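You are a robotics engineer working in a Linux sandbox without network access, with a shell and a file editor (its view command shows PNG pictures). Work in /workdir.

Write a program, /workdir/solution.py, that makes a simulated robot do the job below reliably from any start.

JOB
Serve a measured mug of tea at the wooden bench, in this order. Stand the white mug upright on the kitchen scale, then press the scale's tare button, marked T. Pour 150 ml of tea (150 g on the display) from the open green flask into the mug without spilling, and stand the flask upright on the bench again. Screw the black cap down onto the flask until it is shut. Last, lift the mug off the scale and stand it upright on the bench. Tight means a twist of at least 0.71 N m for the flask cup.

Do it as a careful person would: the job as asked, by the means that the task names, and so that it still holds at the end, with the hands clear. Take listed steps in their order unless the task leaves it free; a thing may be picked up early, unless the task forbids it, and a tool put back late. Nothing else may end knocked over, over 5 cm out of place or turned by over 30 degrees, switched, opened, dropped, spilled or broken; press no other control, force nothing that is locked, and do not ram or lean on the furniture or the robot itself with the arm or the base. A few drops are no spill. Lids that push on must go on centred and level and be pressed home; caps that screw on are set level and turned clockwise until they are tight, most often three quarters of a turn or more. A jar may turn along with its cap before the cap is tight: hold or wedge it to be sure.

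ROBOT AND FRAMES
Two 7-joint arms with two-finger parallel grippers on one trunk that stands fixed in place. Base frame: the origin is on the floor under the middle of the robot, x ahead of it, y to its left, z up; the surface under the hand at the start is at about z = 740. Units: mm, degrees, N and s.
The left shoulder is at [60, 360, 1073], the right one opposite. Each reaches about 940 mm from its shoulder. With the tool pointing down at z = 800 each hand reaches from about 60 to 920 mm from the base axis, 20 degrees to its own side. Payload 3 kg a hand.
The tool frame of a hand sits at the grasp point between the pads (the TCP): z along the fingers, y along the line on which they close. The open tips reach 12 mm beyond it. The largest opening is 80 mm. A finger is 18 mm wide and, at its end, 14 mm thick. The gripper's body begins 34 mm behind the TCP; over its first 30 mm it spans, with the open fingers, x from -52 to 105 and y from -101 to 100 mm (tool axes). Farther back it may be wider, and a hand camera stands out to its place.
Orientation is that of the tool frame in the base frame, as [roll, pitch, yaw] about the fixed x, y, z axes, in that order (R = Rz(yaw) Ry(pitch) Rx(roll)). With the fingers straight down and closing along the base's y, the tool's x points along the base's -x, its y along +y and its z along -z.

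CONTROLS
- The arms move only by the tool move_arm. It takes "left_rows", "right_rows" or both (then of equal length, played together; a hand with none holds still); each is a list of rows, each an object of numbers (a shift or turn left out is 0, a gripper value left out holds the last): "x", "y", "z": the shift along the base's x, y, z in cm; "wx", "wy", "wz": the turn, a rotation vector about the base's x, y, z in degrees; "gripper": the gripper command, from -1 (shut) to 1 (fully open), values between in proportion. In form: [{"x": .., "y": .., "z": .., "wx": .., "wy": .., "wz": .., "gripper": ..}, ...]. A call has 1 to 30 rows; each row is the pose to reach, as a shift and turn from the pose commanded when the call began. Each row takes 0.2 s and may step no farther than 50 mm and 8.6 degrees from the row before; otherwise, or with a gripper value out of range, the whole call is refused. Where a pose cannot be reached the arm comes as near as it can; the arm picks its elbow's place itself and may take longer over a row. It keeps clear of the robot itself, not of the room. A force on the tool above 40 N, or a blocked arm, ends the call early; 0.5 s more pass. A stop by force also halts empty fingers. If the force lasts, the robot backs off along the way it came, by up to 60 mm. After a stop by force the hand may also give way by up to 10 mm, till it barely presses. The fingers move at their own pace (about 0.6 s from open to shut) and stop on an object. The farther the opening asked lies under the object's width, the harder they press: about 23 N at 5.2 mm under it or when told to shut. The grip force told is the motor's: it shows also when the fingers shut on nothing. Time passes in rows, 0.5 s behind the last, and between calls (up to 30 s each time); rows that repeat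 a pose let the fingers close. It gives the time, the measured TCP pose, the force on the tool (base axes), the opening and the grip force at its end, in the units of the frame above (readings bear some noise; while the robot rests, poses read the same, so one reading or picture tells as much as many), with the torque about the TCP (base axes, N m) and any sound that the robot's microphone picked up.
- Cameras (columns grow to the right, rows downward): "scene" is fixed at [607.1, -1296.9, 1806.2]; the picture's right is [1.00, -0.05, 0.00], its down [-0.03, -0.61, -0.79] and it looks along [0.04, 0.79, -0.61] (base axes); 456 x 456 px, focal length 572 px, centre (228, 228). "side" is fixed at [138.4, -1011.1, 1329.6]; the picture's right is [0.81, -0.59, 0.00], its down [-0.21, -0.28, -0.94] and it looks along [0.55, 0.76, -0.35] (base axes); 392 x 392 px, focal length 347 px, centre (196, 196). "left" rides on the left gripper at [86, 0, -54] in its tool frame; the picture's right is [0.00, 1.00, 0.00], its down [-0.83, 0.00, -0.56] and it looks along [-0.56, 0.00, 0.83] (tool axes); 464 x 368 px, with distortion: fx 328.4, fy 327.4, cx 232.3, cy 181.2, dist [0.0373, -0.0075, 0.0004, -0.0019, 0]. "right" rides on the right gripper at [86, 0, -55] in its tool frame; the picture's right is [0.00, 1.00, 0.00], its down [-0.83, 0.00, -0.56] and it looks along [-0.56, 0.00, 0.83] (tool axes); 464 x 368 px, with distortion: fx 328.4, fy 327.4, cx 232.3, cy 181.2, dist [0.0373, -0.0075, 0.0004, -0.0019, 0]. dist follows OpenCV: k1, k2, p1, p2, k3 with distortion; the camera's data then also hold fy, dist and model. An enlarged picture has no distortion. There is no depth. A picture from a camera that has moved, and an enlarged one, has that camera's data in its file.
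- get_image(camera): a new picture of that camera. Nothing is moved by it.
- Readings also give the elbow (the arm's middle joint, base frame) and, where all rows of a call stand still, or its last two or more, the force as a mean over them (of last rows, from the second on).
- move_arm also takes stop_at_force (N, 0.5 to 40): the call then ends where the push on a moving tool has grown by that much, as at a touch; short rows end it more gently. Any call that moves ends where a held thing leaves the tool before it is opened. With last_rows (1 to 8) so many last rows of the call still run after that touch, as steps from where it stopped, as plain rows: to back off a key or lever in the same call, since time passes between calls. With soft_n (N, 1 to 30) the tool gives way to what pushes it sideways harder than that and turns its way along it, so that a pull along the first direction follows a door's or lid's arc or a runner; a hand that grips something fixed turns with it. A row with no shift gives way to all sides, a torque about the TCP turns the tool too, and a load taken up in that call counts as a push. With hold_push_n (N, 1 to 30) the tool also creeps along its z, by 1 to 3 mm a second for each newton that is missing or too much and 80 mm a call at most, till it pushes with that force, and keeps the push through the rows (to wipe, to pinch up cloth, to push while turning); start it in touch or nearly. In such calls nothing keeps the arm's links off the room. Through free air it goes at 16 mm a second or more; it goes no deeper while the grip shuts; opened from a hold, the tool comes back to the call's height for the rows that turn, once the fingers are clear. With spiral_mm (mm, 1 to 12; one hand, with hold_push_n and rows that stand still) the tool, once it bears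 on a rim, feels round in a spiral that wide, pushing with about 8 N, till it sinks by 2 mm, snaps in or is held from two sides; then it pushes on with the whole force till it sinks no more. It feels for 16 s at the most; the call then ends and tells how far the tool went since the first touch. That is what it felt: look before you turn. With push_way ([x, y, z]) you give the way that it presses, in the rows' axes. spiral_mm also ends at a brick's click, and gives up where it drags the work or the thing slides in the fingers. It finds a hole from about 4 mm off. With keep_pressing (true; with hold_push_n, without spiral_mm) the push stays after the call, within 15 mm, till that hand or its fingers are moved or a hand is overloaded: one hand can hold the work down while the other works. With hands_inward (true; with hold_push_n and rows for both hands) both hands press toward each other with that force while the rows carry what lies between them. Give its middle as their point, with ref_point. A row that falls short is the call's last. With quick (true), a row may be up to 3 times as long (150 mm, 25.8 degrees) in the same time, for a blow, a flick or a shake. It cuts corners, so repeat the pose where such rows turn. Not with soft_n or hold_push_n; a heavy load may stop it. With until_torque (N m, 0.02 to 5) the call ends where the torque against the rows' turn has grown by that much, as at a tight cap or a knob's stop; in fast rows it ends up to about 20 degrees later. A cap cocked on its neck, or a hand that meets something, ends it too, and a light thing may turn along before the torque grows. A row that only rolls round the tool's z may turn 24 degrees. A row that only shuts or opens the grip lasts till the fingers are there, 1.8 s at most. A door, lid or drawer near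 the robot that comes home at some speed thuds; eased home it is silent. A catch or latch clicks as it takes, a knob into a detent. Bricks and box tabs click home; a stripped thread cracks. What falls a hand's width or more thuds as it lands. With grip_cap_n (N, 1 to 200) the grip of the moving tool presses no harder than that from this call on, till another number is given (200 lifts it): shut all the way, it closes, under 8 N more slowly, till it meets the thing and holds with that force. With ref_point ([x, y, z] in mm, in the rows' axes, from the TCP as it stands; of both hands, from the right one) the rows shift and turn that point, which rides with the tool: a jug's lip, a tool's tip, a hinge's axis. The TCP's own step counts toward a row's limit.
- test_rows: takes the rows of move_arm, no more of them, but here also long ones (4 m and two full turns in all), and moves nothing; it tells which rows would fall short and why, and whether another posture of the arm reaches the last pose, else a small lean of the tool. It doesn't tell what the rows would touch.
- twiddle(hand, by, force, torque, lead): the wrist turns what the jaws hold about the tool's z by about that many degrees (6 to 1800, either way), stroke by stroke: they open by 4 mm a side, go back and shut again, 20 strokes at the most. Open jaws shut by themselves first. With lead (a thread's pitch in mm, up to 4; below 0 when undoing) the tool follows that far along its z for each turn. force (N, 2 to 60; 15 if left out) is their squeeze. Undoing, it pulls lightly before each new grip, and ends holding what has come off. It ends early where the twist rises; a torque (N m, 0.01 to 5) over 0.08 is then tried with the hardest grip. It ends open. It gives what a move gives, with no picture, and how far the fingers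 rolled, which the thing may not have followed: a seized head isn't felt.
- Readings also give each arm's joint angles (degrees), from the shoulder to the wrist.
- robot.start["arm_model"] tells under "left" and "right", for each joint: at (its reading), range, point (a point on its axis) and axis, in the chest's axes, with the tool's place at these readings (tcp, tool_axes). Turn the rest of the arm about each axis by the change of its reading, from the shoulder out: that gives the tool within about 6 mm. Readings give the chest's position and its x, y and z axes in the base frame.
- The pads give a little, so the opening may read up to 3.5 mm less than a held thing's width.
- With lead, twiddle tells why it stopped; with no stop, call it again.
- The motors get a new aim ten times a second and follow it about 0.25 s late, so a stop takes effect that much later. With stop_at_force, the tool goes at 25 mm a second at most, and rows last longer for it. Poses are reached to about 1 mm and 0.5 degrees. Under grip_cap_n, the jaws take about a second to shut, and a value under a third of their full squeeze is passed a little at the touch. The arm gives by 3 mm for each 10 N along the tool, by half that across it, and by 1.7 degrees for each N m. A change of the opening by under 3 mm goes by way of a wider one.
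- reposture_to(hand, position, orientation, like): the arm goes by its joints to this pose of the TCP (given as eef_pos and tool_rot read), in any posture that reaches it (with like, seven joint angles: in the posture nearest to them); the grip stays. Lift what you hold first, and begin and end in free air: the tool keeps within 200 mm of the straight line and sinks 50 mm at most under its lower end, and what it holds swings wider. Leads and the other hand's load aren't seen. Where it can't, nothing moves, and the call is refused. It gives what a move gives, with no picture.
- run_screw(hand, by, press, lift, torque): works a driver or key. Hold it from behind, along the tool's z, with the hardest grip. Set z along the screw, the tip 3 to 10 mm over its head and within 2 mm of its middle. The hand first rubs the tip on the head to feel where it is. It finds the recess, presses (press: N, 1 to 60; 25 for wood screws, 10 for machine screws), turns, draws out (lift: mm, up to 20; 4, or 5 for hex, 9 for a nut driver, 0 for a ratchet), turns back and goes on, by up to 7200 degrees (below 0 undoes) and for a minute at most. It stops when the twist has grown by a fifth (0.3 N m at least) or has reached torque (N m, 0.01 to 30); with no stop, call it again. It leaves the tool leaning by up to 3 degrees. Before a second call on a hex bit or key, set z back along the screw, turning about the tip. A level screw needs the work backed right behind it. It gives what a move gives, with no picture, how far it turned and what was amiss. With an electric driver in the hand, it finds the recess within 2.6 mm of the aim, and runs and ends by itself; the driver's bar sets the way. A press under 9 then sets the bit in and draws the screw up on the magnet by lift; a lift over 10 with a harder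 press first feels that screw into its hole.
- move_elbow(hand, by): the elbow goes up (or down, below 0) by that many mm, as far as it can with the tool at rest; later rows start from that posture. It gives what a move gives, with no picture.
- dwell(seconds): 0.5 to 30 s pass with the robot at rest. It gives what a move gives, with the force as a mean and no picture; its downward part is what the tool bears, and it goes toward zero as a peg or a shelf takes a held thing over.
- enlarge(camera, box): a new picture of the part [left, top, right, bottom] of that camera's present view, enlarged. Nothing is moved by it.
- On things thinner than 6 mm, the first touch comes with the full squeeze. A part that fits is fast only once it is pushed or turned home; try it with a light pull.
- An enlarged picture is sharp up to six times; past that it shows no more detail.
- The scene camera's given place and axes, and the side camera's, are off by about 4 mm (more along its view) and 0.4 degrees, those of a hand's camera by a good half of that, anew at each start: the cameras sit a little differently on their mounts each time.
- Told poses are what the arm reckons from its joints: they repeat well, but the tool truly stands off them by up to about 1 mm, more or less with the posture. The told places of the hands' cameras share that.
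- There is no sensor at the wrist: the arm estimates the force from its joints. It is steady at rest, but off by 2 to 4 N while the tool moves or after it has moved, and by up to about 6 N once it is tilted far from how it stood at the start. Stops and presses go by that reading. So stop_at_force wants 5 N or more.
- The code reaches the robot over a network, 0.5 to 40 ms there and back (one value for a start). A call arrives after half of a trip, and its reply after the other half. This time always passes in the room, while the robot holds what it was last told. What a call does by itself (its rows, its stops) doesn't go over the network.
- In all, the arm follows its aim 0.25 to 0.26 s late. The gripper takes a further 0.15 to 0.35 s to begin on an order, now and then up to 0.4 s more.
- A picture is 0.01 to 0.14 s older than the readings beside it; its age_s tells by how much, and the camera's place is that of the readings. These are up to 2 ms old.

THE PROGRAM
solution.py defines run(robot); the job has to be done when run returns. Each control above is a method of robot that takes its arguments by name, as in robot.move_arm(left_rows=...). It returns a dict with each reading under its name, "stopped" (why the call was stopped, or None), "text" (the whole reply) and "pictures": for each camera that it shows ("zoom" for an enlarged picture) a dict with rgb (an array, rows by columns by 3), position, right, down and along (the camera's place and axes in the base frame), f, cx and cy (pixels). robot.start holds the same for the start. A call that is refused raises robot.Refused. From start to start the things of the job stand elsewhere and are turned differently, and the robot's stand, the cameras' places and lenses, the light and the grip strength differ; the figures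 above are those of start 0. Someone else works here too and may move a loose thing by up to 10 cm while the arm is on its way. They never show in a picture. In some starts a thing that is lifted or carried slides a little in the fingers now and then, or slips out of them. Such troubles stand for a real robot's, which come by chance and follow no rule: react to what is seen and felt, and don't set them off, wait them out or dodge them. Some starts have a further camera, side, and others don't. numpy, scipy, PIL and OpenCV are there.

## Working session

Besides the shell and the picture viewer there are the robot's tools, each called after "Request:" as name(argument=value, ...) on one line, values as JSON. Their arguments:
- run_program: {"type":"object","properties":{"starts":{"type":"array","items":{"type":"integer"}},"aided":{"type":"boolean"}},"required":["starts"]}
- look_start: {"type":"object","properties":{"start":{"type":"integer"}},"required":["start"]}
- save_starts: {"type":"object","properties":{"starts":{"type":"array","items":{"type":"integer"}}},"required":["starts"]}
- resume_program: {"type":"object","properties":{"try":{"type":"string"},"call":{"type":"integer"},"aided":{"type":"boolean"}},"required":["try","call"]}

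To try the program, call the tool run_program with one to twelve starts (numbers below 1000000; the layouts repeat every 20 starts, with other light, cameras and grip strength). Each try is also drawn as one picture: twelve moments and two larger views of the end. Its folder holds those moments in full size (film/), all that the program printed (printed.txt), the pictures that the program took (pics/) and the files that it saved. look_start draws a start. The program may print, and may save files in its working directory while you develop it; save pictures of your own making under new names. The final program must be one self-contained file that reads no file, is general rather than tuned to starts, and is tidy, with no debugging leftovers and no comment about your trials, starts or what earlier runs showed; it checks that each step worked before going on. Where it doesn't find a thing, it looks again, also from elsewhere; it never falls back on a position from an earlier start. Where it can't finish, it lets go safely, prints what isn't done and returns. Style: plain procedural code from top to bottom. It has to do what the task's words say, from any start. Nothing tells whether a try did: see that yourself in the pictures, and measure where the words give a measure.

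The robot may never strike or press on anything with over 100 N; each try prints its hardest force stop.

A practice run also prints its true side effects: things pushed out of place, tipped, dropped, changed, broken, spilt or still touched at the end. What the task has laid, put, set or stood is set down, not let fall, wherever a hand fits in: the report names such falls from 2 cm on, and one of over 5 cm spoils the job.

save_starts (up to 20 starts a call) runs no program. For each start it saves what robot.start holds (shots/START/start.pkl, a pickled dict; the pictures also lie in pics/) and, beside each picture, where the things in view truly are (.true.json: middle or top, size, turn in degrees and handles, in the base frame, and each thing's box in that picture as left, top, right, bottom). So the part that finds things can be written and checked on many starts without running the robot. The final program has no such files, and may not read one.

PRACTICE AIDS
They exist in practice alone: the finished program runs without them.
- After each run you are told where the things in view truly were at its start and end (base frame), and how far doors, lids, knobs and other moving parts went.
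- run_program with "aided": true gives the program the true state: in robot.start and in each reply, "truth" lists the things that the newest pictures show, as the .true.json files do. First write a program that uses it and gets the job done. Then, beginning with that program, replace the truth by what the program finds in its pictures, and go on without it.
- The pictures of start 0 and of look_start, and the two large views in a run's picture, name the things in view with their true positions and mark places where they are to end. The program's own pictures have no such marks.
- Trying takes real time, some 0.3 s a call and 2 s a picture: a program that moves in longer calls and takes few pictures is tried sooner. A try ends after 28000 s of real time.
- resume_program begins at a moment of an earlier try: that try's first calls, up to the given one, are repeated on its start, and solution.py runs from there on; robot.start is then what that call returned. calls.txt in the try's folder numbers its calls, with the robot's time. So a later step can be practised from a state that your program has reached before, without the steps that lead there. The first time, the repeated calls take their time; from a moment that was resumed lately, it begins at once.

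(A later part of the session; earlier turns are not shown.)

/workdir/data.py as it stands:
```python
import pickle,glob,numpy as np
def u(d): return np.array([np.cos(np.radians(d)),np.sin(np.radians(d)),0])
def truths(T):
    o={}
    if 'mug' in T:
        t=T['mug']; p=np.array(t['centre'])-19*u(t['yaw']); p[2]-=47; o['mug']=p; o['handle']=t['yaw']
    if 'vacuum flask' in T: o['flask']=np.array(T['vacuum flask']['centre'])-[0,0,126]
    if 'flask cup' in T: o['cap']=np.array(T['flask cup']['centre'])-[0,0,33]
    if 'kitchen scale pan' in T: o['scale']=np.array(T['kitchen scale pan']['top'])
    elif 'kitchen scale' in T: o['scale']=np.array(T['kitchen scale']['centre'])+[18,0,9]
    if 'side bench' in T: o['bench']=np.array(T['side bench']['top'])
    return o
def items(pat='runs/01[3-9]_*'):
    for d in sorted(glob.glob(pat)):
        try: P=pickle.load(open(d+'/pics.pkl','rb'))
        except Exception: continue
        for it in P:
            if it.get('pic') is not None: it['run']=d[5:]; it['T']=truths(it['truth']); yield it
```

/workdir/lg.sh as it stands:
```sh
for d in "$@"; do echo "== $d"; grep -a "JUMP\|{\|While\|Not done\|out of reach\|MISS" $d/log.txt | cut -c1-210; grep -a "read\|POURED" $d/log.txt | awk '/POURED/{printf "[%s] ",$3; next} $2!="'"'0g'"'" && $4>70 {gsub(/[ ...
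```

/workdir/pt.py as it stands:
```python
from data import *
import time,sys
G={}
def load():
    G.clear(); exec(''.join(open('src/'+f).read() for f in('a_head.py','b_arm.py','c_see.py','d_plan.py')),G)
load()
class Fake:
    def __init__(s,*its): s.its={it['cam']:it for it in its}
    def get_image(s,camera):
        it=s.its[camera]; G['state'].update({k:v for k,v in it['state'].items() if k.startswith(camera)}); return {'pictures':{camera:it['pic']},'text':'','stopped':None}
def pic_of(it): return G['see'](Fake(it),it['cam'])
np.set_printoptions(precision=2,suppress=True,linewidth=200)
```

View /workdir/runs/014_start30/film.png

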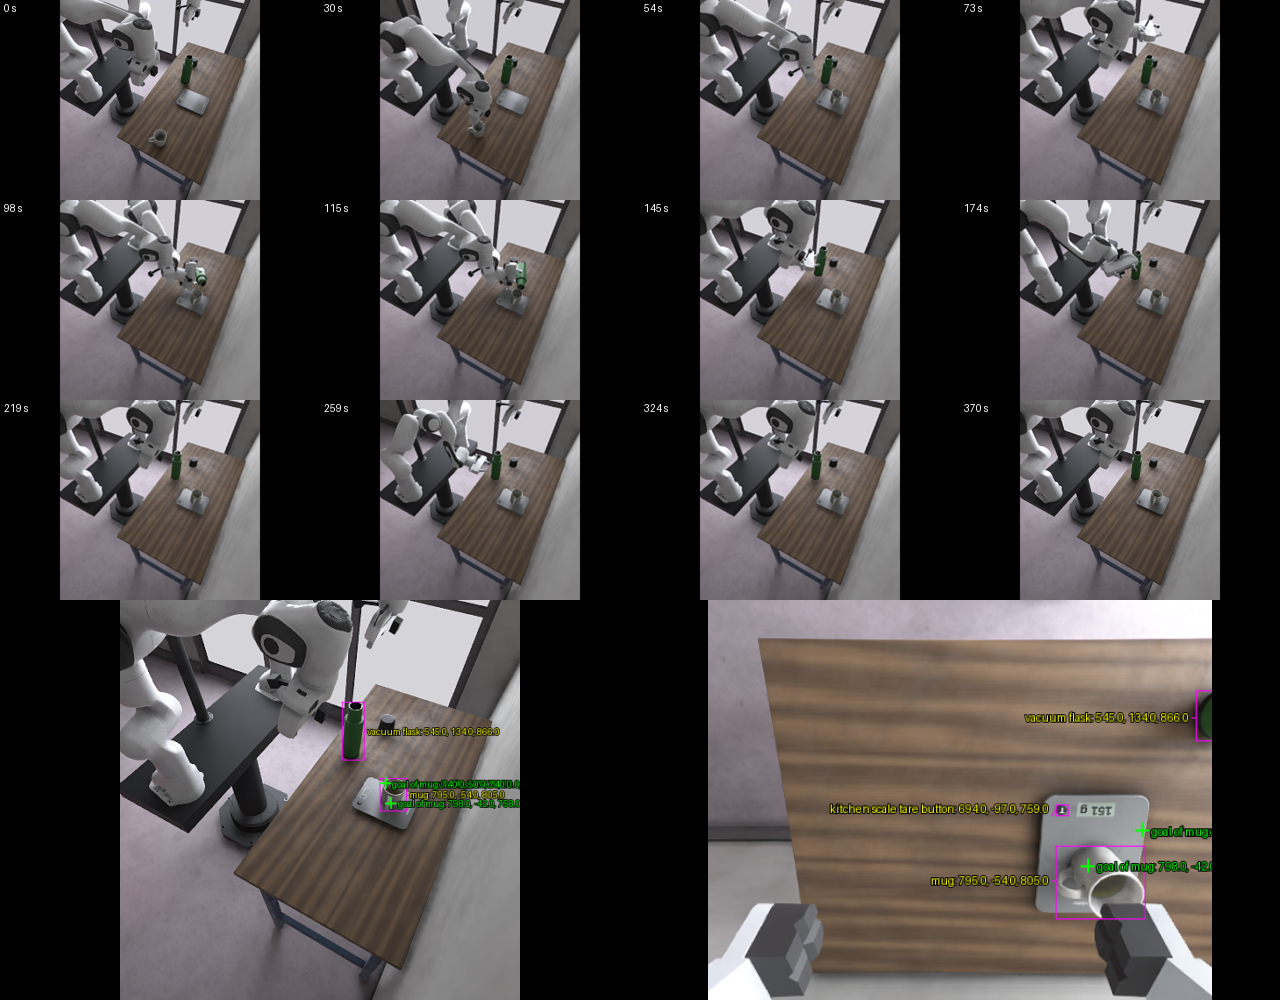

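```bash
cd /workdir && for s in 25 26 29 30; do echo "== $s"; grep -a -E "MEASURE|HANDLE" runs/014_start$s/log.txt | sed 's/\[[^]]*\] e=/e=/; s/   MEASURE //; s/  */ /g' | head -30 | tr '\n' '|'; echo; done
cat > t6.py <<'P'
from pt import *
import cv2
from PIL import Image
ims=[]
for s in(25,30):
  for h in('left','right'):
    L=[it for it in items('runs/014_start%d'%s) if it['kind']=='get_image' and it['cam']==h and it['state'][h+'_grip_width']>79]
    for k,it in enumerate(L[:7]):
        G['mounts'].clear(); p=pic_of(it); print(s,h,it['where'][:30].ljust(30),G['mounts'][h])
        if k==0:
            im=cv2.resize(p['rgb'],None,fx=3,fy=3,interpolation=cv2.INTER_CUBIC); pl,R=G['pose_of'](h)
            for a,b in G['FINGER_EDGES']:
                for q in(1,-1):
                    for x,y in G['project'](p,pl+R.apply(np.linspace(a,b,8)*[1,q,1])): cv2.circle(im,(int(x*3+1.5),int(y*3+1.5)),1,(255,0,0),-1)
            ims.append(im[780:])
Image.fromarray(np.vstack(ims[:4])).save('pics/m.png')
P
python t6.py
```

```text
== 25
 HANDLE 55 true 52.0 s=0.77|mug s=0.69 e=[-5.8 7.9 0. ]| HANDLE 25 true 52.0 s=0.30|mug s=0.64 e=[-4.9 8.6 0. ]|mug s=0.70 e=[-7.9 5.8 0. ]|scale s=0.82 e=[-8.5 -0.7 0. ]|mug s=0.72 e=[-4.1 3.2 0. ]|scale s=0.82 e=[-7.5 -0.6 0. ]|mug s=0.72 e=[-2.2 3.5 0. ]|scale s=0.82 e=[-7.7 -0.3 0. ]|mug s=0.72 e=[-3.5 3.3 0. ]|flask s=0.33 e=[-0.6 1.4 0. ]|flask s=0.25 e=[-0.8 1.1 0. ]|scale s=0.81 e=[-7.5 -0.2 0. ]|mug s=0.72 e=[-2.3 4. 0. ]|flask s=0.39 e=[0.1 0.9 0. ]|flask s=0.51 e=[-3.7 -4.3 0. ]|flask s=0.56 e=[-5.2 -4.4 0. ]|neck s=0.53 e=[ 0. 0.4 -1. ]|cap s=0.69 e=[-0.4 0.7 0. ]|cap s=0.69 e=[-0.6 0.6 0. ]|cap s=0.48 e=[-0.4 -0.1 -0.7]|
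== 26
 HANDLE 230 true -127.0 s=0.67|mug s=0.68 e=[ 0.8 -1.1 0. ]| HANDLE 225 true -127.0 s=0.57|mug s=0.64 e=[ 0.3 -1.4 0. ]|mug s=0.73 e=[ 1.6 -1.3 0. ]|scale s=0.75 e=[2.8 1. 0. ]|mug s=0.73 e=[5. 2.4 0. ]|scale s=0.74 e=[2.9 1.1 0. ]|mug s=0.72 e=[5.2 2.3 0. ]|scale s=0.74 e=[2.8 0.9 0. ]|mug s=0.70 e=[4.5 1.6 0. ]|flask s=0.41 e=[1. 1. 0.]|flask s=0.33 e=[0.2 0.8 0. ]|scale s=0.72 e=[3.5 1.6 0. ]|mug s=0.73 e=[5.3 2.4 0. ]|flask s=0.42 e=[1.1 0.9 0. ]|flask s=0.57 e=[0.8 0.6 0. ]|flask s=0.64 e=[0.7 0.3 0. ]|neck s=0.49 e=[-0.1 1. -1. ]|cap s=0.69 e=[-0.5 0.7 0. ]|cap s=0.66 e=[-0.2 0.8 0. ]|cap s=0.51 e=[ 0.9 0.1 -3.4]|cap s=0.59 e=[-0.5 1.1 -0.8]|mug s=0.69 e=[ 1.5 -1.3 0. ]|mug s=0.63 e=[ 1.1 -1.8 0. ]|mug s=0.70 e=[ 2. -1.1 0. ]| HANDLE 265 true -94.0 s=0.74|
== 29
 HANDLE 355 true -9.0 s=0.76|mug s=0.73 e=[1. 0.4 0. ]| HANDLE 355 true -9.0 s=0.30|mug s=0.68 e=[0.7 0.4 0. ]|mug s=0.74 e=[ 1.8 -0.1 0. ]|scale s=0.81 e=[ 0.4 -0.9 0. ]|mug s=0.73 e=[3.3 0.8 0. ]|scale s=0.81 e=[ 0.7 -0.3 0. ]|mug s=0.73 e=[3.6 1.3 0. ]|scale s=0.81 e=[ 0.4 -0.4 0. ]|mug s=0.72 e=[2.9 1. 0. ]|flask s=0.39 e=[0.2 0.4 0. ]|flask s=0.29 e=[-0.4 0.2 0. ]|scale s=0.80 e=[ 0.4 -0. 0. ]|mug s=0.71 e=[3.6 1.3 0. ]|flask s=0.41 e=[0.2 0.4 0. ]|flask s=0.63 e=[-0.8 0.4 0. ]|flask s=0.65 e=[-1. 0.4 0. ]|neck s=0.50 e=[-0.8 0.8 0. ]|cap s=0.69 e=[0. 0.3 0. ]|cap s=0.68 e=[0.2 0.2 0. ]|cap s=0.47 e=[ 0.1 -0.3 0.3]|cap s=0.59 e=[0.5 1. 0.8]|mug s=0.78 e=[2.2 0.5 0. ]|mug s=0.71 e=[2.1 0.4 0. ]|mug s=0.76 e=[ 1. -0.2 0. ]| HANDLE 5 true -1.0 s=0.72|
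== 30
 HANDLE 220 true -136.0 s=0.80|mug s=0.72 e=[-0.2 -1.7 0. ]| HANDLE 230 true -136.0 s=0.59|mug s=0.56 e=[ 0.5 -1.7 0. ]| HANDLE 220 true -140.0 s=0.76|mug s=0.70 e=[ 0.4 -1.5 0. ]| HANDLE 225 true -140.0 s=0.62|mug s=0.66 e=[-0.1 -1.7 0. ]|mug s=0.74 e=[ 1. -1.1 0. ]|scale s=0.76 e=[ 0.7 -0.2 0. ]|mug s=0.72 e=[2.3 0.5 0. ]|scale s=0.75 e=[ 1.1 -0.1 0. ]|mug s=0.70 e=[2.7 0.9 0. ]|scale s=0.75 e=[ 0.9 -0.4 0. ]|mug s=0.71 e=[2.2 0.5 0. ]|flask s=0.38 e=[-2. -4.9 0. ]|flask s=0.29 e=[-3.2 -5.8 0. ]|scale s=0.77 e=[0.9 0.1 0. ]|mug s=0.71 e=[2.6 1. 0. ]|flask s=0.29 e=[-3. -6.2 0. ]|flask s=0.54 e=[ 0.1 -1. 0. ]|flask s=0.57 e=[-0.6 -1.2 0. ]|neck s=0.47 e=[-1.7 7.5 0. ]|cap s=0.62 e=[-5.6 4.6 0. ]|cap s=0.52 e=[-5.3 4.3 0. ]|flask s=0.58 e=[-0.3 -0.6 0. ]|flask s=0.55 e=[-0.4 -0.2 0. ]|neck s=0.46 e=[-2.8 6.8 0. ]|cap s=0.62 e=[-5.6 4.7 0. ]|cap s=0.53 e=[-5.4 4.3 0. ]|
25 left first_look/look_down           [ 81.86   2.67 -53.37]
25 left first_look/survey/look_down    [ 81.83   2.67 -53.43]
25 left pour/survey/look_down          [ 81.81   2.55 -53.41]
25 left pour/grip_flask                [ 81.67   3.12 -53.66]
25 left pour/grip_flask                [ 81.74   3.14 -53.59]
25 left pour/stand_flask               [ 81.61   3.31 -53.8 ]
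25 left close_flask/survey/look_down   [ 81.78   2.62 -53.46]
25 right first_look/look_down           [ 93.73   3.02 -56.77]
25 right first_look/survey/look_down    [ 86.06  -1.57 -52.31]
25 right mug_on_scale/carry_mug         [ 86.17  -1.75 -52.22]
25 right mug_on_scale/carry_mug         [ 86.26  -1.71 -52.27]
25 right mug_on_scale/watch_display     [ 86.12  -1.75 -52.39]
25 right tare/watch_display             [ 86.21  -1.59 -52.34]
25 right tare/watch_display             [ 86.08  -1.66 -52.3 ]
30 left first_look/look_down           [ 91.72   2.12 -55.53]
30 left first_look/survey/look_down    [ 84.52  -2.37 -51.14]
30 left survey/look_down               [ 91.67   2.16 -55.51]
30 left pour/survey/look_down          [ 91.76   2.2  -55.53]
30 left pour/grip_flask                [ 84.54  -2.31 -51.36]
30 left pour/grip_flask                [ 84.52  -2.23 -51.34]
30 left pour/stand_flask               [ 84.71  -1.89 -51.1 ]
30 right first_look/look_down           [ 86.82   0.18 -54.67]
30 right first_look/survey/look_down    [ 86.79   0.14 -54.76]
30 right mug_on_scale/carry_mug         [ 86.95   0.21 -54.54]
30 right survey/look_down               [ 86.93   0.13 -54.76]
30 right mug_on_scale/carry_mug         [ 87.11   0.22 -54.52]
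30 right mug_on_scale/carry_mug         [ 87.29   0.16 -54.76]
30 right mug_on_scale/watch_display     [ 87.27   0.2  -54.77]
```

View /workdir/pics/m.png

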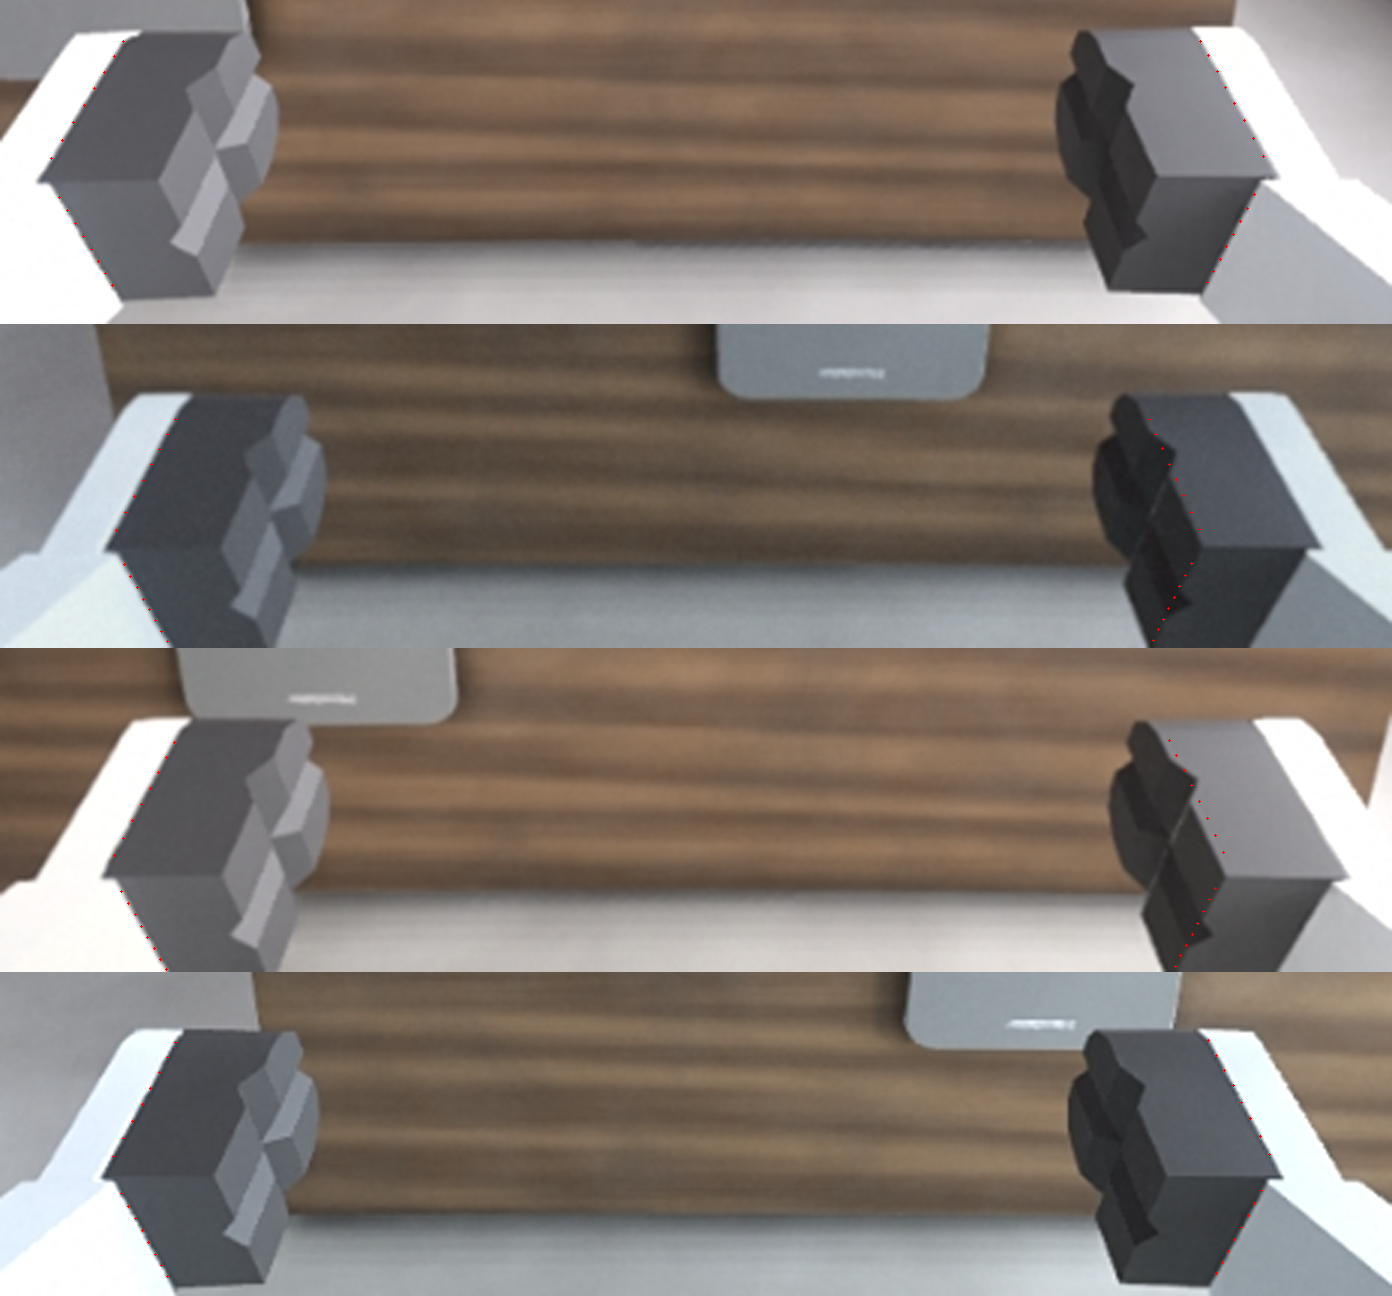

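```bash
cd /workdir; ls; wc -l src/*.py; cat build.sh
```

```text
__pycache__
build.sh
c1.py
c2.py
cat2.py
data.py
digits.txt
disp.py
ed.py
flow.py
flow2.py
k1.py
k2.py
kin.py
lay.py
lg.sh
lib0.py
lib1.py
mont.py
ocr0.py
pics
pr.sh
prof.py
pt.py
runs
shots
sim.py
sim1.txt
solution.py
src
st1.py
st2.py
start0
summ.py
t1.py
t10.py
t2.py
t3.py
t4.py
t5.py
t6.py
t7.py
t8.py
t9.py
v.py
vis0.py
  167 src/a_head.py
  186 src/b_arm.py
   42 src/c_fake.py
  267 src/c_see.py
  133 src/d_plan.py
  308 src/e_job.py
   64 src/z_dbg.py
 1167 total
cd /workdir
case $1 in
 fake) python - <<'P'
s=''.join(open('src/'+f).read() for f in('a_head.py','b_arm.py','c_fake.py','d_plan.py','e_job.py','z_dbg.py'))
open('solution.py','w').write(s.replace('__LIB__',open('lib1.py').read().replace("if __name__=='__main__':","if 0:")))
P
;;
 dbg) cat src/a_head.py src/b_arm.py src/c_see.py src/d_plan.py src/e_job.py src/z_dbg.py > solution.py;;
 *) cat src/a_head.py src/b_arm.py src/c_see.py src/d_plan.py src/e_job.py > solution.py;;
esac
python -m py_compile solution.py && wc -l solution.py
```

```bash
cd /workdir; cat src/a_head.py src/b_arm.py
```

```text
"""Serve a measured mug of tea: mug on the scale, tare, pour, cap the flask, mug on the bench.

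The right hand carries the mug by its rim, presses the tare button, reads the display and steadies
the flask. The left hand pours and screws the cap on. Lengths are in mm, angles in degrees.
"""
import re

import cv2
import numpy as np
from scipy.spatial.transform import Rotation

UP = np.array([0.0, 0.0, 1.0])
BENCH = 740.0
PAN = BENCH + 18
PORTION, ENOUGH = 150, 145
TIGHT = 0.9

# Round things as cones, with (radius, height) at the foot and at the top.
SHAPE = {'mug': ((38, 2), (40, 95)), 'flask': ((38, 2), (38, 190)), 'neck': ((27, 197), (27.3, 253)),
         'cap': ((37.3, 1), (34, 61))}
BORE = {'mug': 35.7, 'neck': 23}
HANDLE = np.array([[46, 0, 79], [56, 0, 81], [66, 0, 75], [72, 0, 62], [70, 0, 48], [62, 0, 35], [50, 0, 25]])
# Heights on the flask: its mouth, and the cap's lower edge when it is shut.
MOUTH, SHUT = 253, 199
# Places on the scale, from the middle of its pan, with the display toward -x.
PLATE = np.array([-18.0, 0, 0])
PLATE_HALF = np.array([110.0, 85])
BUTTON = np.array([-104.0, -55, 3])
DISPLAY = np.array([-104.0, 0.5, 0.5])
DISPLAY_HALF = np.array([12.2, 30.5])
# Heights of the grips above the foot of each thing.
RIM_GRIP, POUR_GRIP, HOLD_GRIP, CAP_GRIP = 80, 135, 85, 48

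HANDS = ('left', 'right')
OTHER = {'left': 'right', 'right': 'left'}
SIDE = {'left': 1, 'right': -1}
DOWN_POSTURE = np.array([5.0, -5, 5, 110, 0, 80, 10])
LEVEL_POSTURE = np.array([60.0, 10, -35, 130, -110, 65, -35])
# The gripper's body, camera and wrist as balls (x, y, z, radius) in the tool frame.
GRIPPER = np.array([[0, y, -64, 31] for y in (-72, -36, 0, 36, 72)]
                   + [[86, 0, -54, 28], [50, 0, -70, 22], [-32, 0, -58, 24]]
                   + [[0, y, -120, 46] for y in (-40, 0, 40)] + [[0, 0, -185, 54], [0, 0, -245, 50]], float)
# The forearm as balls (part of the way from wrist to elbow, inward offset, radius).
FOREARM = np.array([[0, 0, 56], [0, 75, 56], [0.18, 80, 48], [0.36, 55, 52], [0.55, 0, 62], [0.8, 0, 70], [1, 0, 80]])
# Edges of the white strip on an open finger, in the tool frame.
FINGER_EDGES = np.array([[[11.2, 48, 6.1], [11.2, 48, -5.4]], [[9.2, 47, -7.4], [-3.8, 47, -7.4]]])
NO_LOAD = np.zeros((0, 4))
MUG_LOAD = np.array([[0, y, 30, 45] for y in (-45, 45)], float)
FLASK_LOAD = np.array([[x, 0, 5, 41] for x in (-102, -55, -10, 30)] + [[95, 0, 5, 30]], float)
CAP_LOAD = np.array([[0, 0, 8, 42]], float)

# The least likeness at which a thing counts as found from above; from near by, somewhat less will do.
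SURE = {'flask': 0.28, 'neck': 0.4, 'scale': 0.6, 'mug': 0.6, 'cap': 0.46}
# The display's signs, as nine rows of six shades of ink.
SIGNS = {'0': '168861 594494 770077 860068 860068 860068 770077 495494 158851',
         '1': '148710 678810 417810 007810 007810 007810 007810 227822 888888',
         '2': '168861 694496 440078 000286 002882 038720 287100 794333 888888',
         '3': '168861 684596 330087 002484 008961 001387 430068 784487 278872',
         '4': '001870 006980 028680 064580 371580 741581 898998 222682 000481',
         '5': '588884 682221 670100 787861 785596 110078 320078 783496 278861',
         '6': '048861 395495 671011 864651 886596 870078 780068 495386 158862',
         '7': '899988 333387 000482 001860 005820 018600 039400 059200 068100',
         '8': '168861 683395 770186 484483 278871 771187 860078 782286 268862',
         '9': '168851 684495 870077 870078 695598 167568 120077 684594 178850',
         'g': '278657 682288 860068 860058 871078 497678 034258 462176 168762'}

state = {}
world = {}
held = {}
mounts = {}


class Trouble(Exception):
    """A step did not come out as it should."""


# ---------------------------------------------------------------- geometry

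def toward(angle):
    a = np.radians(angle)
    return np.stack([np.cos(a), np.sin(a), np.zeros_like(a)], -1)


def bearing(v):
    return np.degrees(np.arctan2(v[..., 1], v[..., 0]))


def wrap(angle):
    return (angle + 180) % 360 - 180


def apart(a, b):
    return np.linalg.norm((a - b)[..., :2], axis=-1)


def off_line(points, a, b):
    """Level distance from the points to the stretch between a and b."""
    way = (b - a) * [1, 1, 0]
    part = np.clip(((points - a) * way).sum(-1) / (way * way).sum(-1), 0, 1)
    return apart(points, a + part[..., None] * way)


def grid(*axes):
    return np.stack(np.meshgrid(*axes, indexing='ij'), -1).reshape(-1, len(axes)).astype(float)


def tool(heading, lean=0, roll=0):
    """Fingers leaning from straight down toward the heading; at roll 0 the camera is behind them."""
    angles = np.stack(np.broadcast_arrays(heading, 180 - np.asarray(lean), roll), -1)
    return Rotation.from_euler('ZYZ', angles, degrees=True)


def level(heading, tip=0):
    """Fingers level with the camera on top, tipped to the right."""
    return tool(heading, 90, 180 + np.asarray(tip))


def back(pose, by):
    return pose[0] - by * pose[1].apply(UP), pose[1]


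def above(pose, by):
    return pose[0] + np.multiply.outer(by, UP), pose[1]


def between(a, b, part):
    turn = (b[1] * a[1].inv()).as_rotvec()
    return a[0] + part * (b[0] - a[0]), Rotation.from_rotvec(part * turn) * a[1]


def view(target, heading, elevation, distance):
    """The tool pose from which a hand's camera looks straight at the target."""
    turn = tool(heading, 56 - np.asarray(elevation))
    ray = turn.apply([-0.56, 0, 0.83]) * np.asarray(distance)[..., None]
    return target - ray - turn.apply([86, 0, -54]), turn


def turned(points, angle):
    return points @ Rotation.from_euler('z', angle, degrees=True).as_matrix().T


def on_scale(place):
    return world['scale'] + turned(place, world['scale turn'])


def off_scale(spots):
    """Level distance from places to the scale's plate."""
    local = turned(spots - on_scale(PLATE), -world['scale turn'])
    return np.linalg.norm(np.maximum(abs(local[:, :2]) - PLATE_HALF, 0), axis=1)


def spot_room(spots, skip):
    """Distance from places on the bench to its edges and to the other things."""
    low, high = world['bench']
    room = np.minimum(np.minimum(spots[:, :2] - low, high - spots[:, :2]).min(1), off_scale(spots))
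    for x, y, radius, _ in posts(skip):
        room = np.minimum(room, apart(spots, np.array([x, y, 0])) - radius)
    return room


def posts(skip):
    """The things in the way, as upright cylinders (x, y, radius, top)."""
    parts = [('flask', world['flask'], 38, 195), ('flask', world['flask'], 28, MOUTH),
             ('cap', world['cap'], 37, 66), ('mug', world['mug'], 40, 95),
             ('handle', world['mug'] + 60 * toward(world['handle']), 17, 85)]
    return [(p[0], p[1], radius, p[2] + height) for name, p, radius, height in parts if name not in skip]


# ---------------------------------------------------------------- planning

def chain(hand, joints):
    """Tool poses, joint points and joint axes for many sets of joint angles."""
    model = state['arm_model'][hand]
    turn = np.tile(np.array(state['chest axes']).T, (len(joints), 1, 1))
    shift = np.array(state['chest position'])
    points, axes = [], []
    for angle, at, point, axis in zip(joints.T, model['at'], model['point'], model['axis']):
        points.append(turn @ point + shift)
        axes.append(turn @ axis)
        turn = turn @ Rotation.from_rotvec(np.outer(angle - at, axis), degrees=True).as_matrix()
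        shift = points[-1] - turn @ point
    return turn @ model['tcp'] + shift, turn @ np.transpose(model['tool_axes']), np.stack(points, 1), np.stack(axes, 1)


def solve(hand, pose, joints, rounds):
    """Joint angles for many poses, by small steps from the given ones, and how far each falls short."""
    low, high = np.transpose(state['arm_model'][hand]['range'])
    for _ in range(rounds):
        tcp, turn, points, axes = chain(hand, joints)
        twist = (pose[1] * Rotation.from_matrix(turn).inv()).as_rotvec()
        error = np.hstack([(pose[0] - tcp) / 300, twist])
        jacobian = np.concatenate([np.cross(axes, tcp[:, None] - points) / 300, axes], 2).transpose(0, 2, 1)
        ease = -0.05 * ((2 * joints - low - high) / (high - low))[..., None] ** 7
        square = jacobian @ jacobian.transpose(0, 2, 1) + 1e-3 * np.eye(6)
        step = (ease + jacobian.transpose(0, 2, 1) @ np.linalg.solve(square, error[..., None] - jacobian @ ease))[..., 0]
        step *= 0.35 / np.maximum(abs(step).max(1, keepdims=True), 0.35)
        joints = np.clip(joints + np.degrees(step), low, high)
    return joints, 300 * np.linalg.norm(error, axis=1)


def balls(hand, joints, gap=80, load=NO_LOAD):
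    """Centres and radii of balls that fill the fingers, their load, the gripper and the forearm."""
    tcp, turn, points, axes = chain(hand, joints)
    fingers = [[0, s * (gap / 2 + r - 4), z, r] for s in (1, -1) for z, r in ((2, 11), (-20, 15))]
    local = np.vstack([fingers, load, GRIPPER])
    wrist, elbow, inward = points[:, 4:5], points[:, 3:4], -SIDE[hand] * axes[:, 5:6]
    forearm = wrist + FOREARM[:, :1] * (elbow - wrist) + FOREARM[:, 1:2] * inward
    centres = np.concatenate([tcp[:, None] + local[:, :3] @ turn.transpose(0, 2, 1), forearm], 1)
    return centres, np.r_[local[:, 3], FOREARM[:, 2]]


def strain(hand, route, joints, skip=(), gap=80, load=NO_LOAD, parts=1, alone=False):
    """How awkward each of many routes is, by its room and its joints' play, and the joints at its end."""
    count = max(len(np.atleast_2d(p)) for p, _ in route)
    joints = np.broadcast_to(joints, (count, 7))
    low, high = np.transpose(state['arm_model'][hand]['range'])
    low[3] = 32
    others, other_radii = balls(OTHER[hand], joints_of(OTHER[hand])[None])
    poses = [between(a, b, (k + 1) / parts) for a, b in zip(route, route[1:]) for k in range(parts)]
    costs = []
    for pose in route[:1] + poses:
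        before = joints
        joints, short = solve(hand, pose, joints, 6 if costs else 16)
        centres, radii = balls(hand, joints, gap, load)
        room = world['bench'][1][0] - centres[..., 0]
        loose = slice(4 + len(load), None)
        room[:, loose] = np.minimum(room[:, loose], centres[:, loose, 2] - PAN + 20)
        for x, y, radius, top in posts(skip):
            beside = np.maximum(apart(centres, np.array([x, y, 0])) - radius, 0)
            room = np.minimum(room, np.hypot(beside, np.maximum(centres[..., 2] - top, 0)))
        if not alone:
            gaps = np.linalg.norm(centres[:, :, None] - others[0], axis=3) - other_radii
            room = np.minimum(room, gaps.min(2) - 15)
        room = (room - radii).min(1)
        play = np.minimum(joints - low, high - joints).min(1)
        costs.append((np.maximum(40 - room, 0) / 10) ** 2 + 10 * np.maximum(8 - room, 0)
                     + (np.maximum(22 - play, 0) / 5) ** 2 + 20 * np.maximum(short - 2, 0)
                     + (abs(joints - before).max(1) / 60) ** 2)
    return np.max(costs, 0) + 0.2 * np.mean(costs, 0), joints


def cheapest(cost, what):
    if not len(cost) or cost.min() > 100:
        raise Trouble('no room or reach to ' + what)
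    return cost.argmin()


def shoulder(hand):
    return chain(hand, joints_of(hand)[None])[2][0, 0]


# ---------------------------------------------------------------- moving

def call(control, **arguments):
    """Use a control and keep its readings; a link that leant on something counts as a stop."""
    reply = control(**arguments)
    leaning = [line for line in reply['text'].splitlines() if 'leant on' in line]
    state.update(reply, stopped=reply['stopped'] or '; '.join(leaning))
    return state


def joints_of(hand):
    return np.array(state[hand + '_joint angles'], float)


def pose_of(hand):
    return np.array(state[hand + '_eef_pos'], float), Rotation.from_euler('xyz', state[hand + '_tool_rot'], degrees=True)


def glide(robot, hand, pose, step=35, turn=7, gripper=None, start=None, **options):
    """Go straight to the pose, at so many mm and degrees a row. Returns why it stopped, if it did."""
    while True:
        here, start = start or pose_of(hand), None
        shift, twist = pose[0] - here[0], (pose[1] * here[1].inv()).as_rotvec(degrees=True)
        count = int(max(np.linalg.norm(shift) / step, np.linalg.norm(twist) / turn)) + 1
        rows = [dict(zip(('x', 'y', 'z', 'wx', 'wy', 'wz'), (np.r_[shift / 10, twist] * (k + 1) / count).tolist()))
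                for k in range(min(count, 30))]
        if gripper is not None:
            rows[0]['gripper'] = gripper
        stopped = call(robot.move_arm, **{hand + '_rows': rows}, **options)['stopped']
        if stopped or count <= 30 or np.linalg.norm(pose_of(hand)[0] - here[0]) < 1:
            return stopped


def move(robot, hand, pose, within=6, **options):
    """A glide that has to arrive, with whatever the hand holds."""
    for _ in range(3):
        stopped = glide(robot, hand, pose, **options)
        if stopped or (hand in held and state[hand + '_grip_width'] < 2):
            raise Trouble('the %s hand was stopped: %s' % (hand, stopped or 'it lost its load'))
        miss = np.linalg.norm(pose_of(hand)[0] - pose[0])
        if miss < within:
            return
    if miss > 6:
        raise Trouble('the %s hand fell short by %.0f mm' % (hand, miss))


def travel(robot, hand, pose, load=NO_LOAD, skip=(), **options):
    """Move to the pose, over whatever stands in the way."""
    here = pose_of(hand)
    height, rise, sink = grid(np.arange(min(here[0][2], pose[0][2]), 1260, 40), (0, 1), (0, 1)).T
    route = [here, above(here, rise * (height - here[0][2])), above(pose, sink * (height - pose[0][2])), pose]
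    cost, _ = strain(hand, route, joints_of(hand), skip, state[hand + '_grip_width'], load, parts=6)
    length = sum(np.linalg.norm(b[0] - a[0], axis=-1) for a, b in zip(route, route[1:]))
    best = (cost + length / 300).argmin()
    for (places, turn), end in ((route[1], here), (route[2], pose)):
        if abs(places[best, 2] - end[0][2]) > 5:
            glide_on(robot, hand, (places[best], turn), **options)
    move(robot, hand, pose, **options)


def glide_on(robot, hand, pose, **options):
    """A glide to a point on the way, which need not be met exactly."""
    stopped = glide(robot, hand, pose, **options)
    if stopped:
        raise Trouble('the %s hand was stopped: %s' % (hand, stopped))


def grip(robot, hand, command):
    call(robot.move_arm, **{hand + '_rows': [{'gripper': command}] * 3})
    return state[hand + '_grip_width']


def lookout(hand, shift=(0, 0)):
    ahead = np.clip(world['bench'][1][0] - 330, 560, 680) if 'bench' in world else 680
    return view(np.array([ahead + shift[0], 230 * SIDE[hand] - 30 + shift[1], BENCH]), 0, 72, 590)


def ready(hand):
    return np.array([640.0, 230 * SIDE[hand], 1150]), level(30 * SIDE[hand])


def is_level(hand):
    return pose_of(hand)[1].apply(UP)[2] > -0.3


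def swing(robot, hand, pose, posture):
    """Change between the posture for pointing down and the one for level fingers."""
    like, _ = solve(hand, pose, posture[None], 30)
    reply = call(robot.reposture_to, hand=hand, position=pose[0].tolist(), like=like[0].tolist(),
                 orientation=(pose[1] * Rotation.from_rotvec([0, 2e-3, 0])).as_euler('xyz', degrees=True).tolist())
    if reply['stopped']:
        raise Trouble('the %s arm was stopped: %s' % (hand, reply['stopped']))


def park(robot, hand):
    """Bring an empty hand up to where its camera overlooks its half of the bench."""
    if is_level(hand):
        travel(robot, hand, ready(hand))
        swing(robot, hand, lookout(hand), DOWN_POSTURE)
    else:
        travel(robot, hand, lookout(hand), gripper=1)
```

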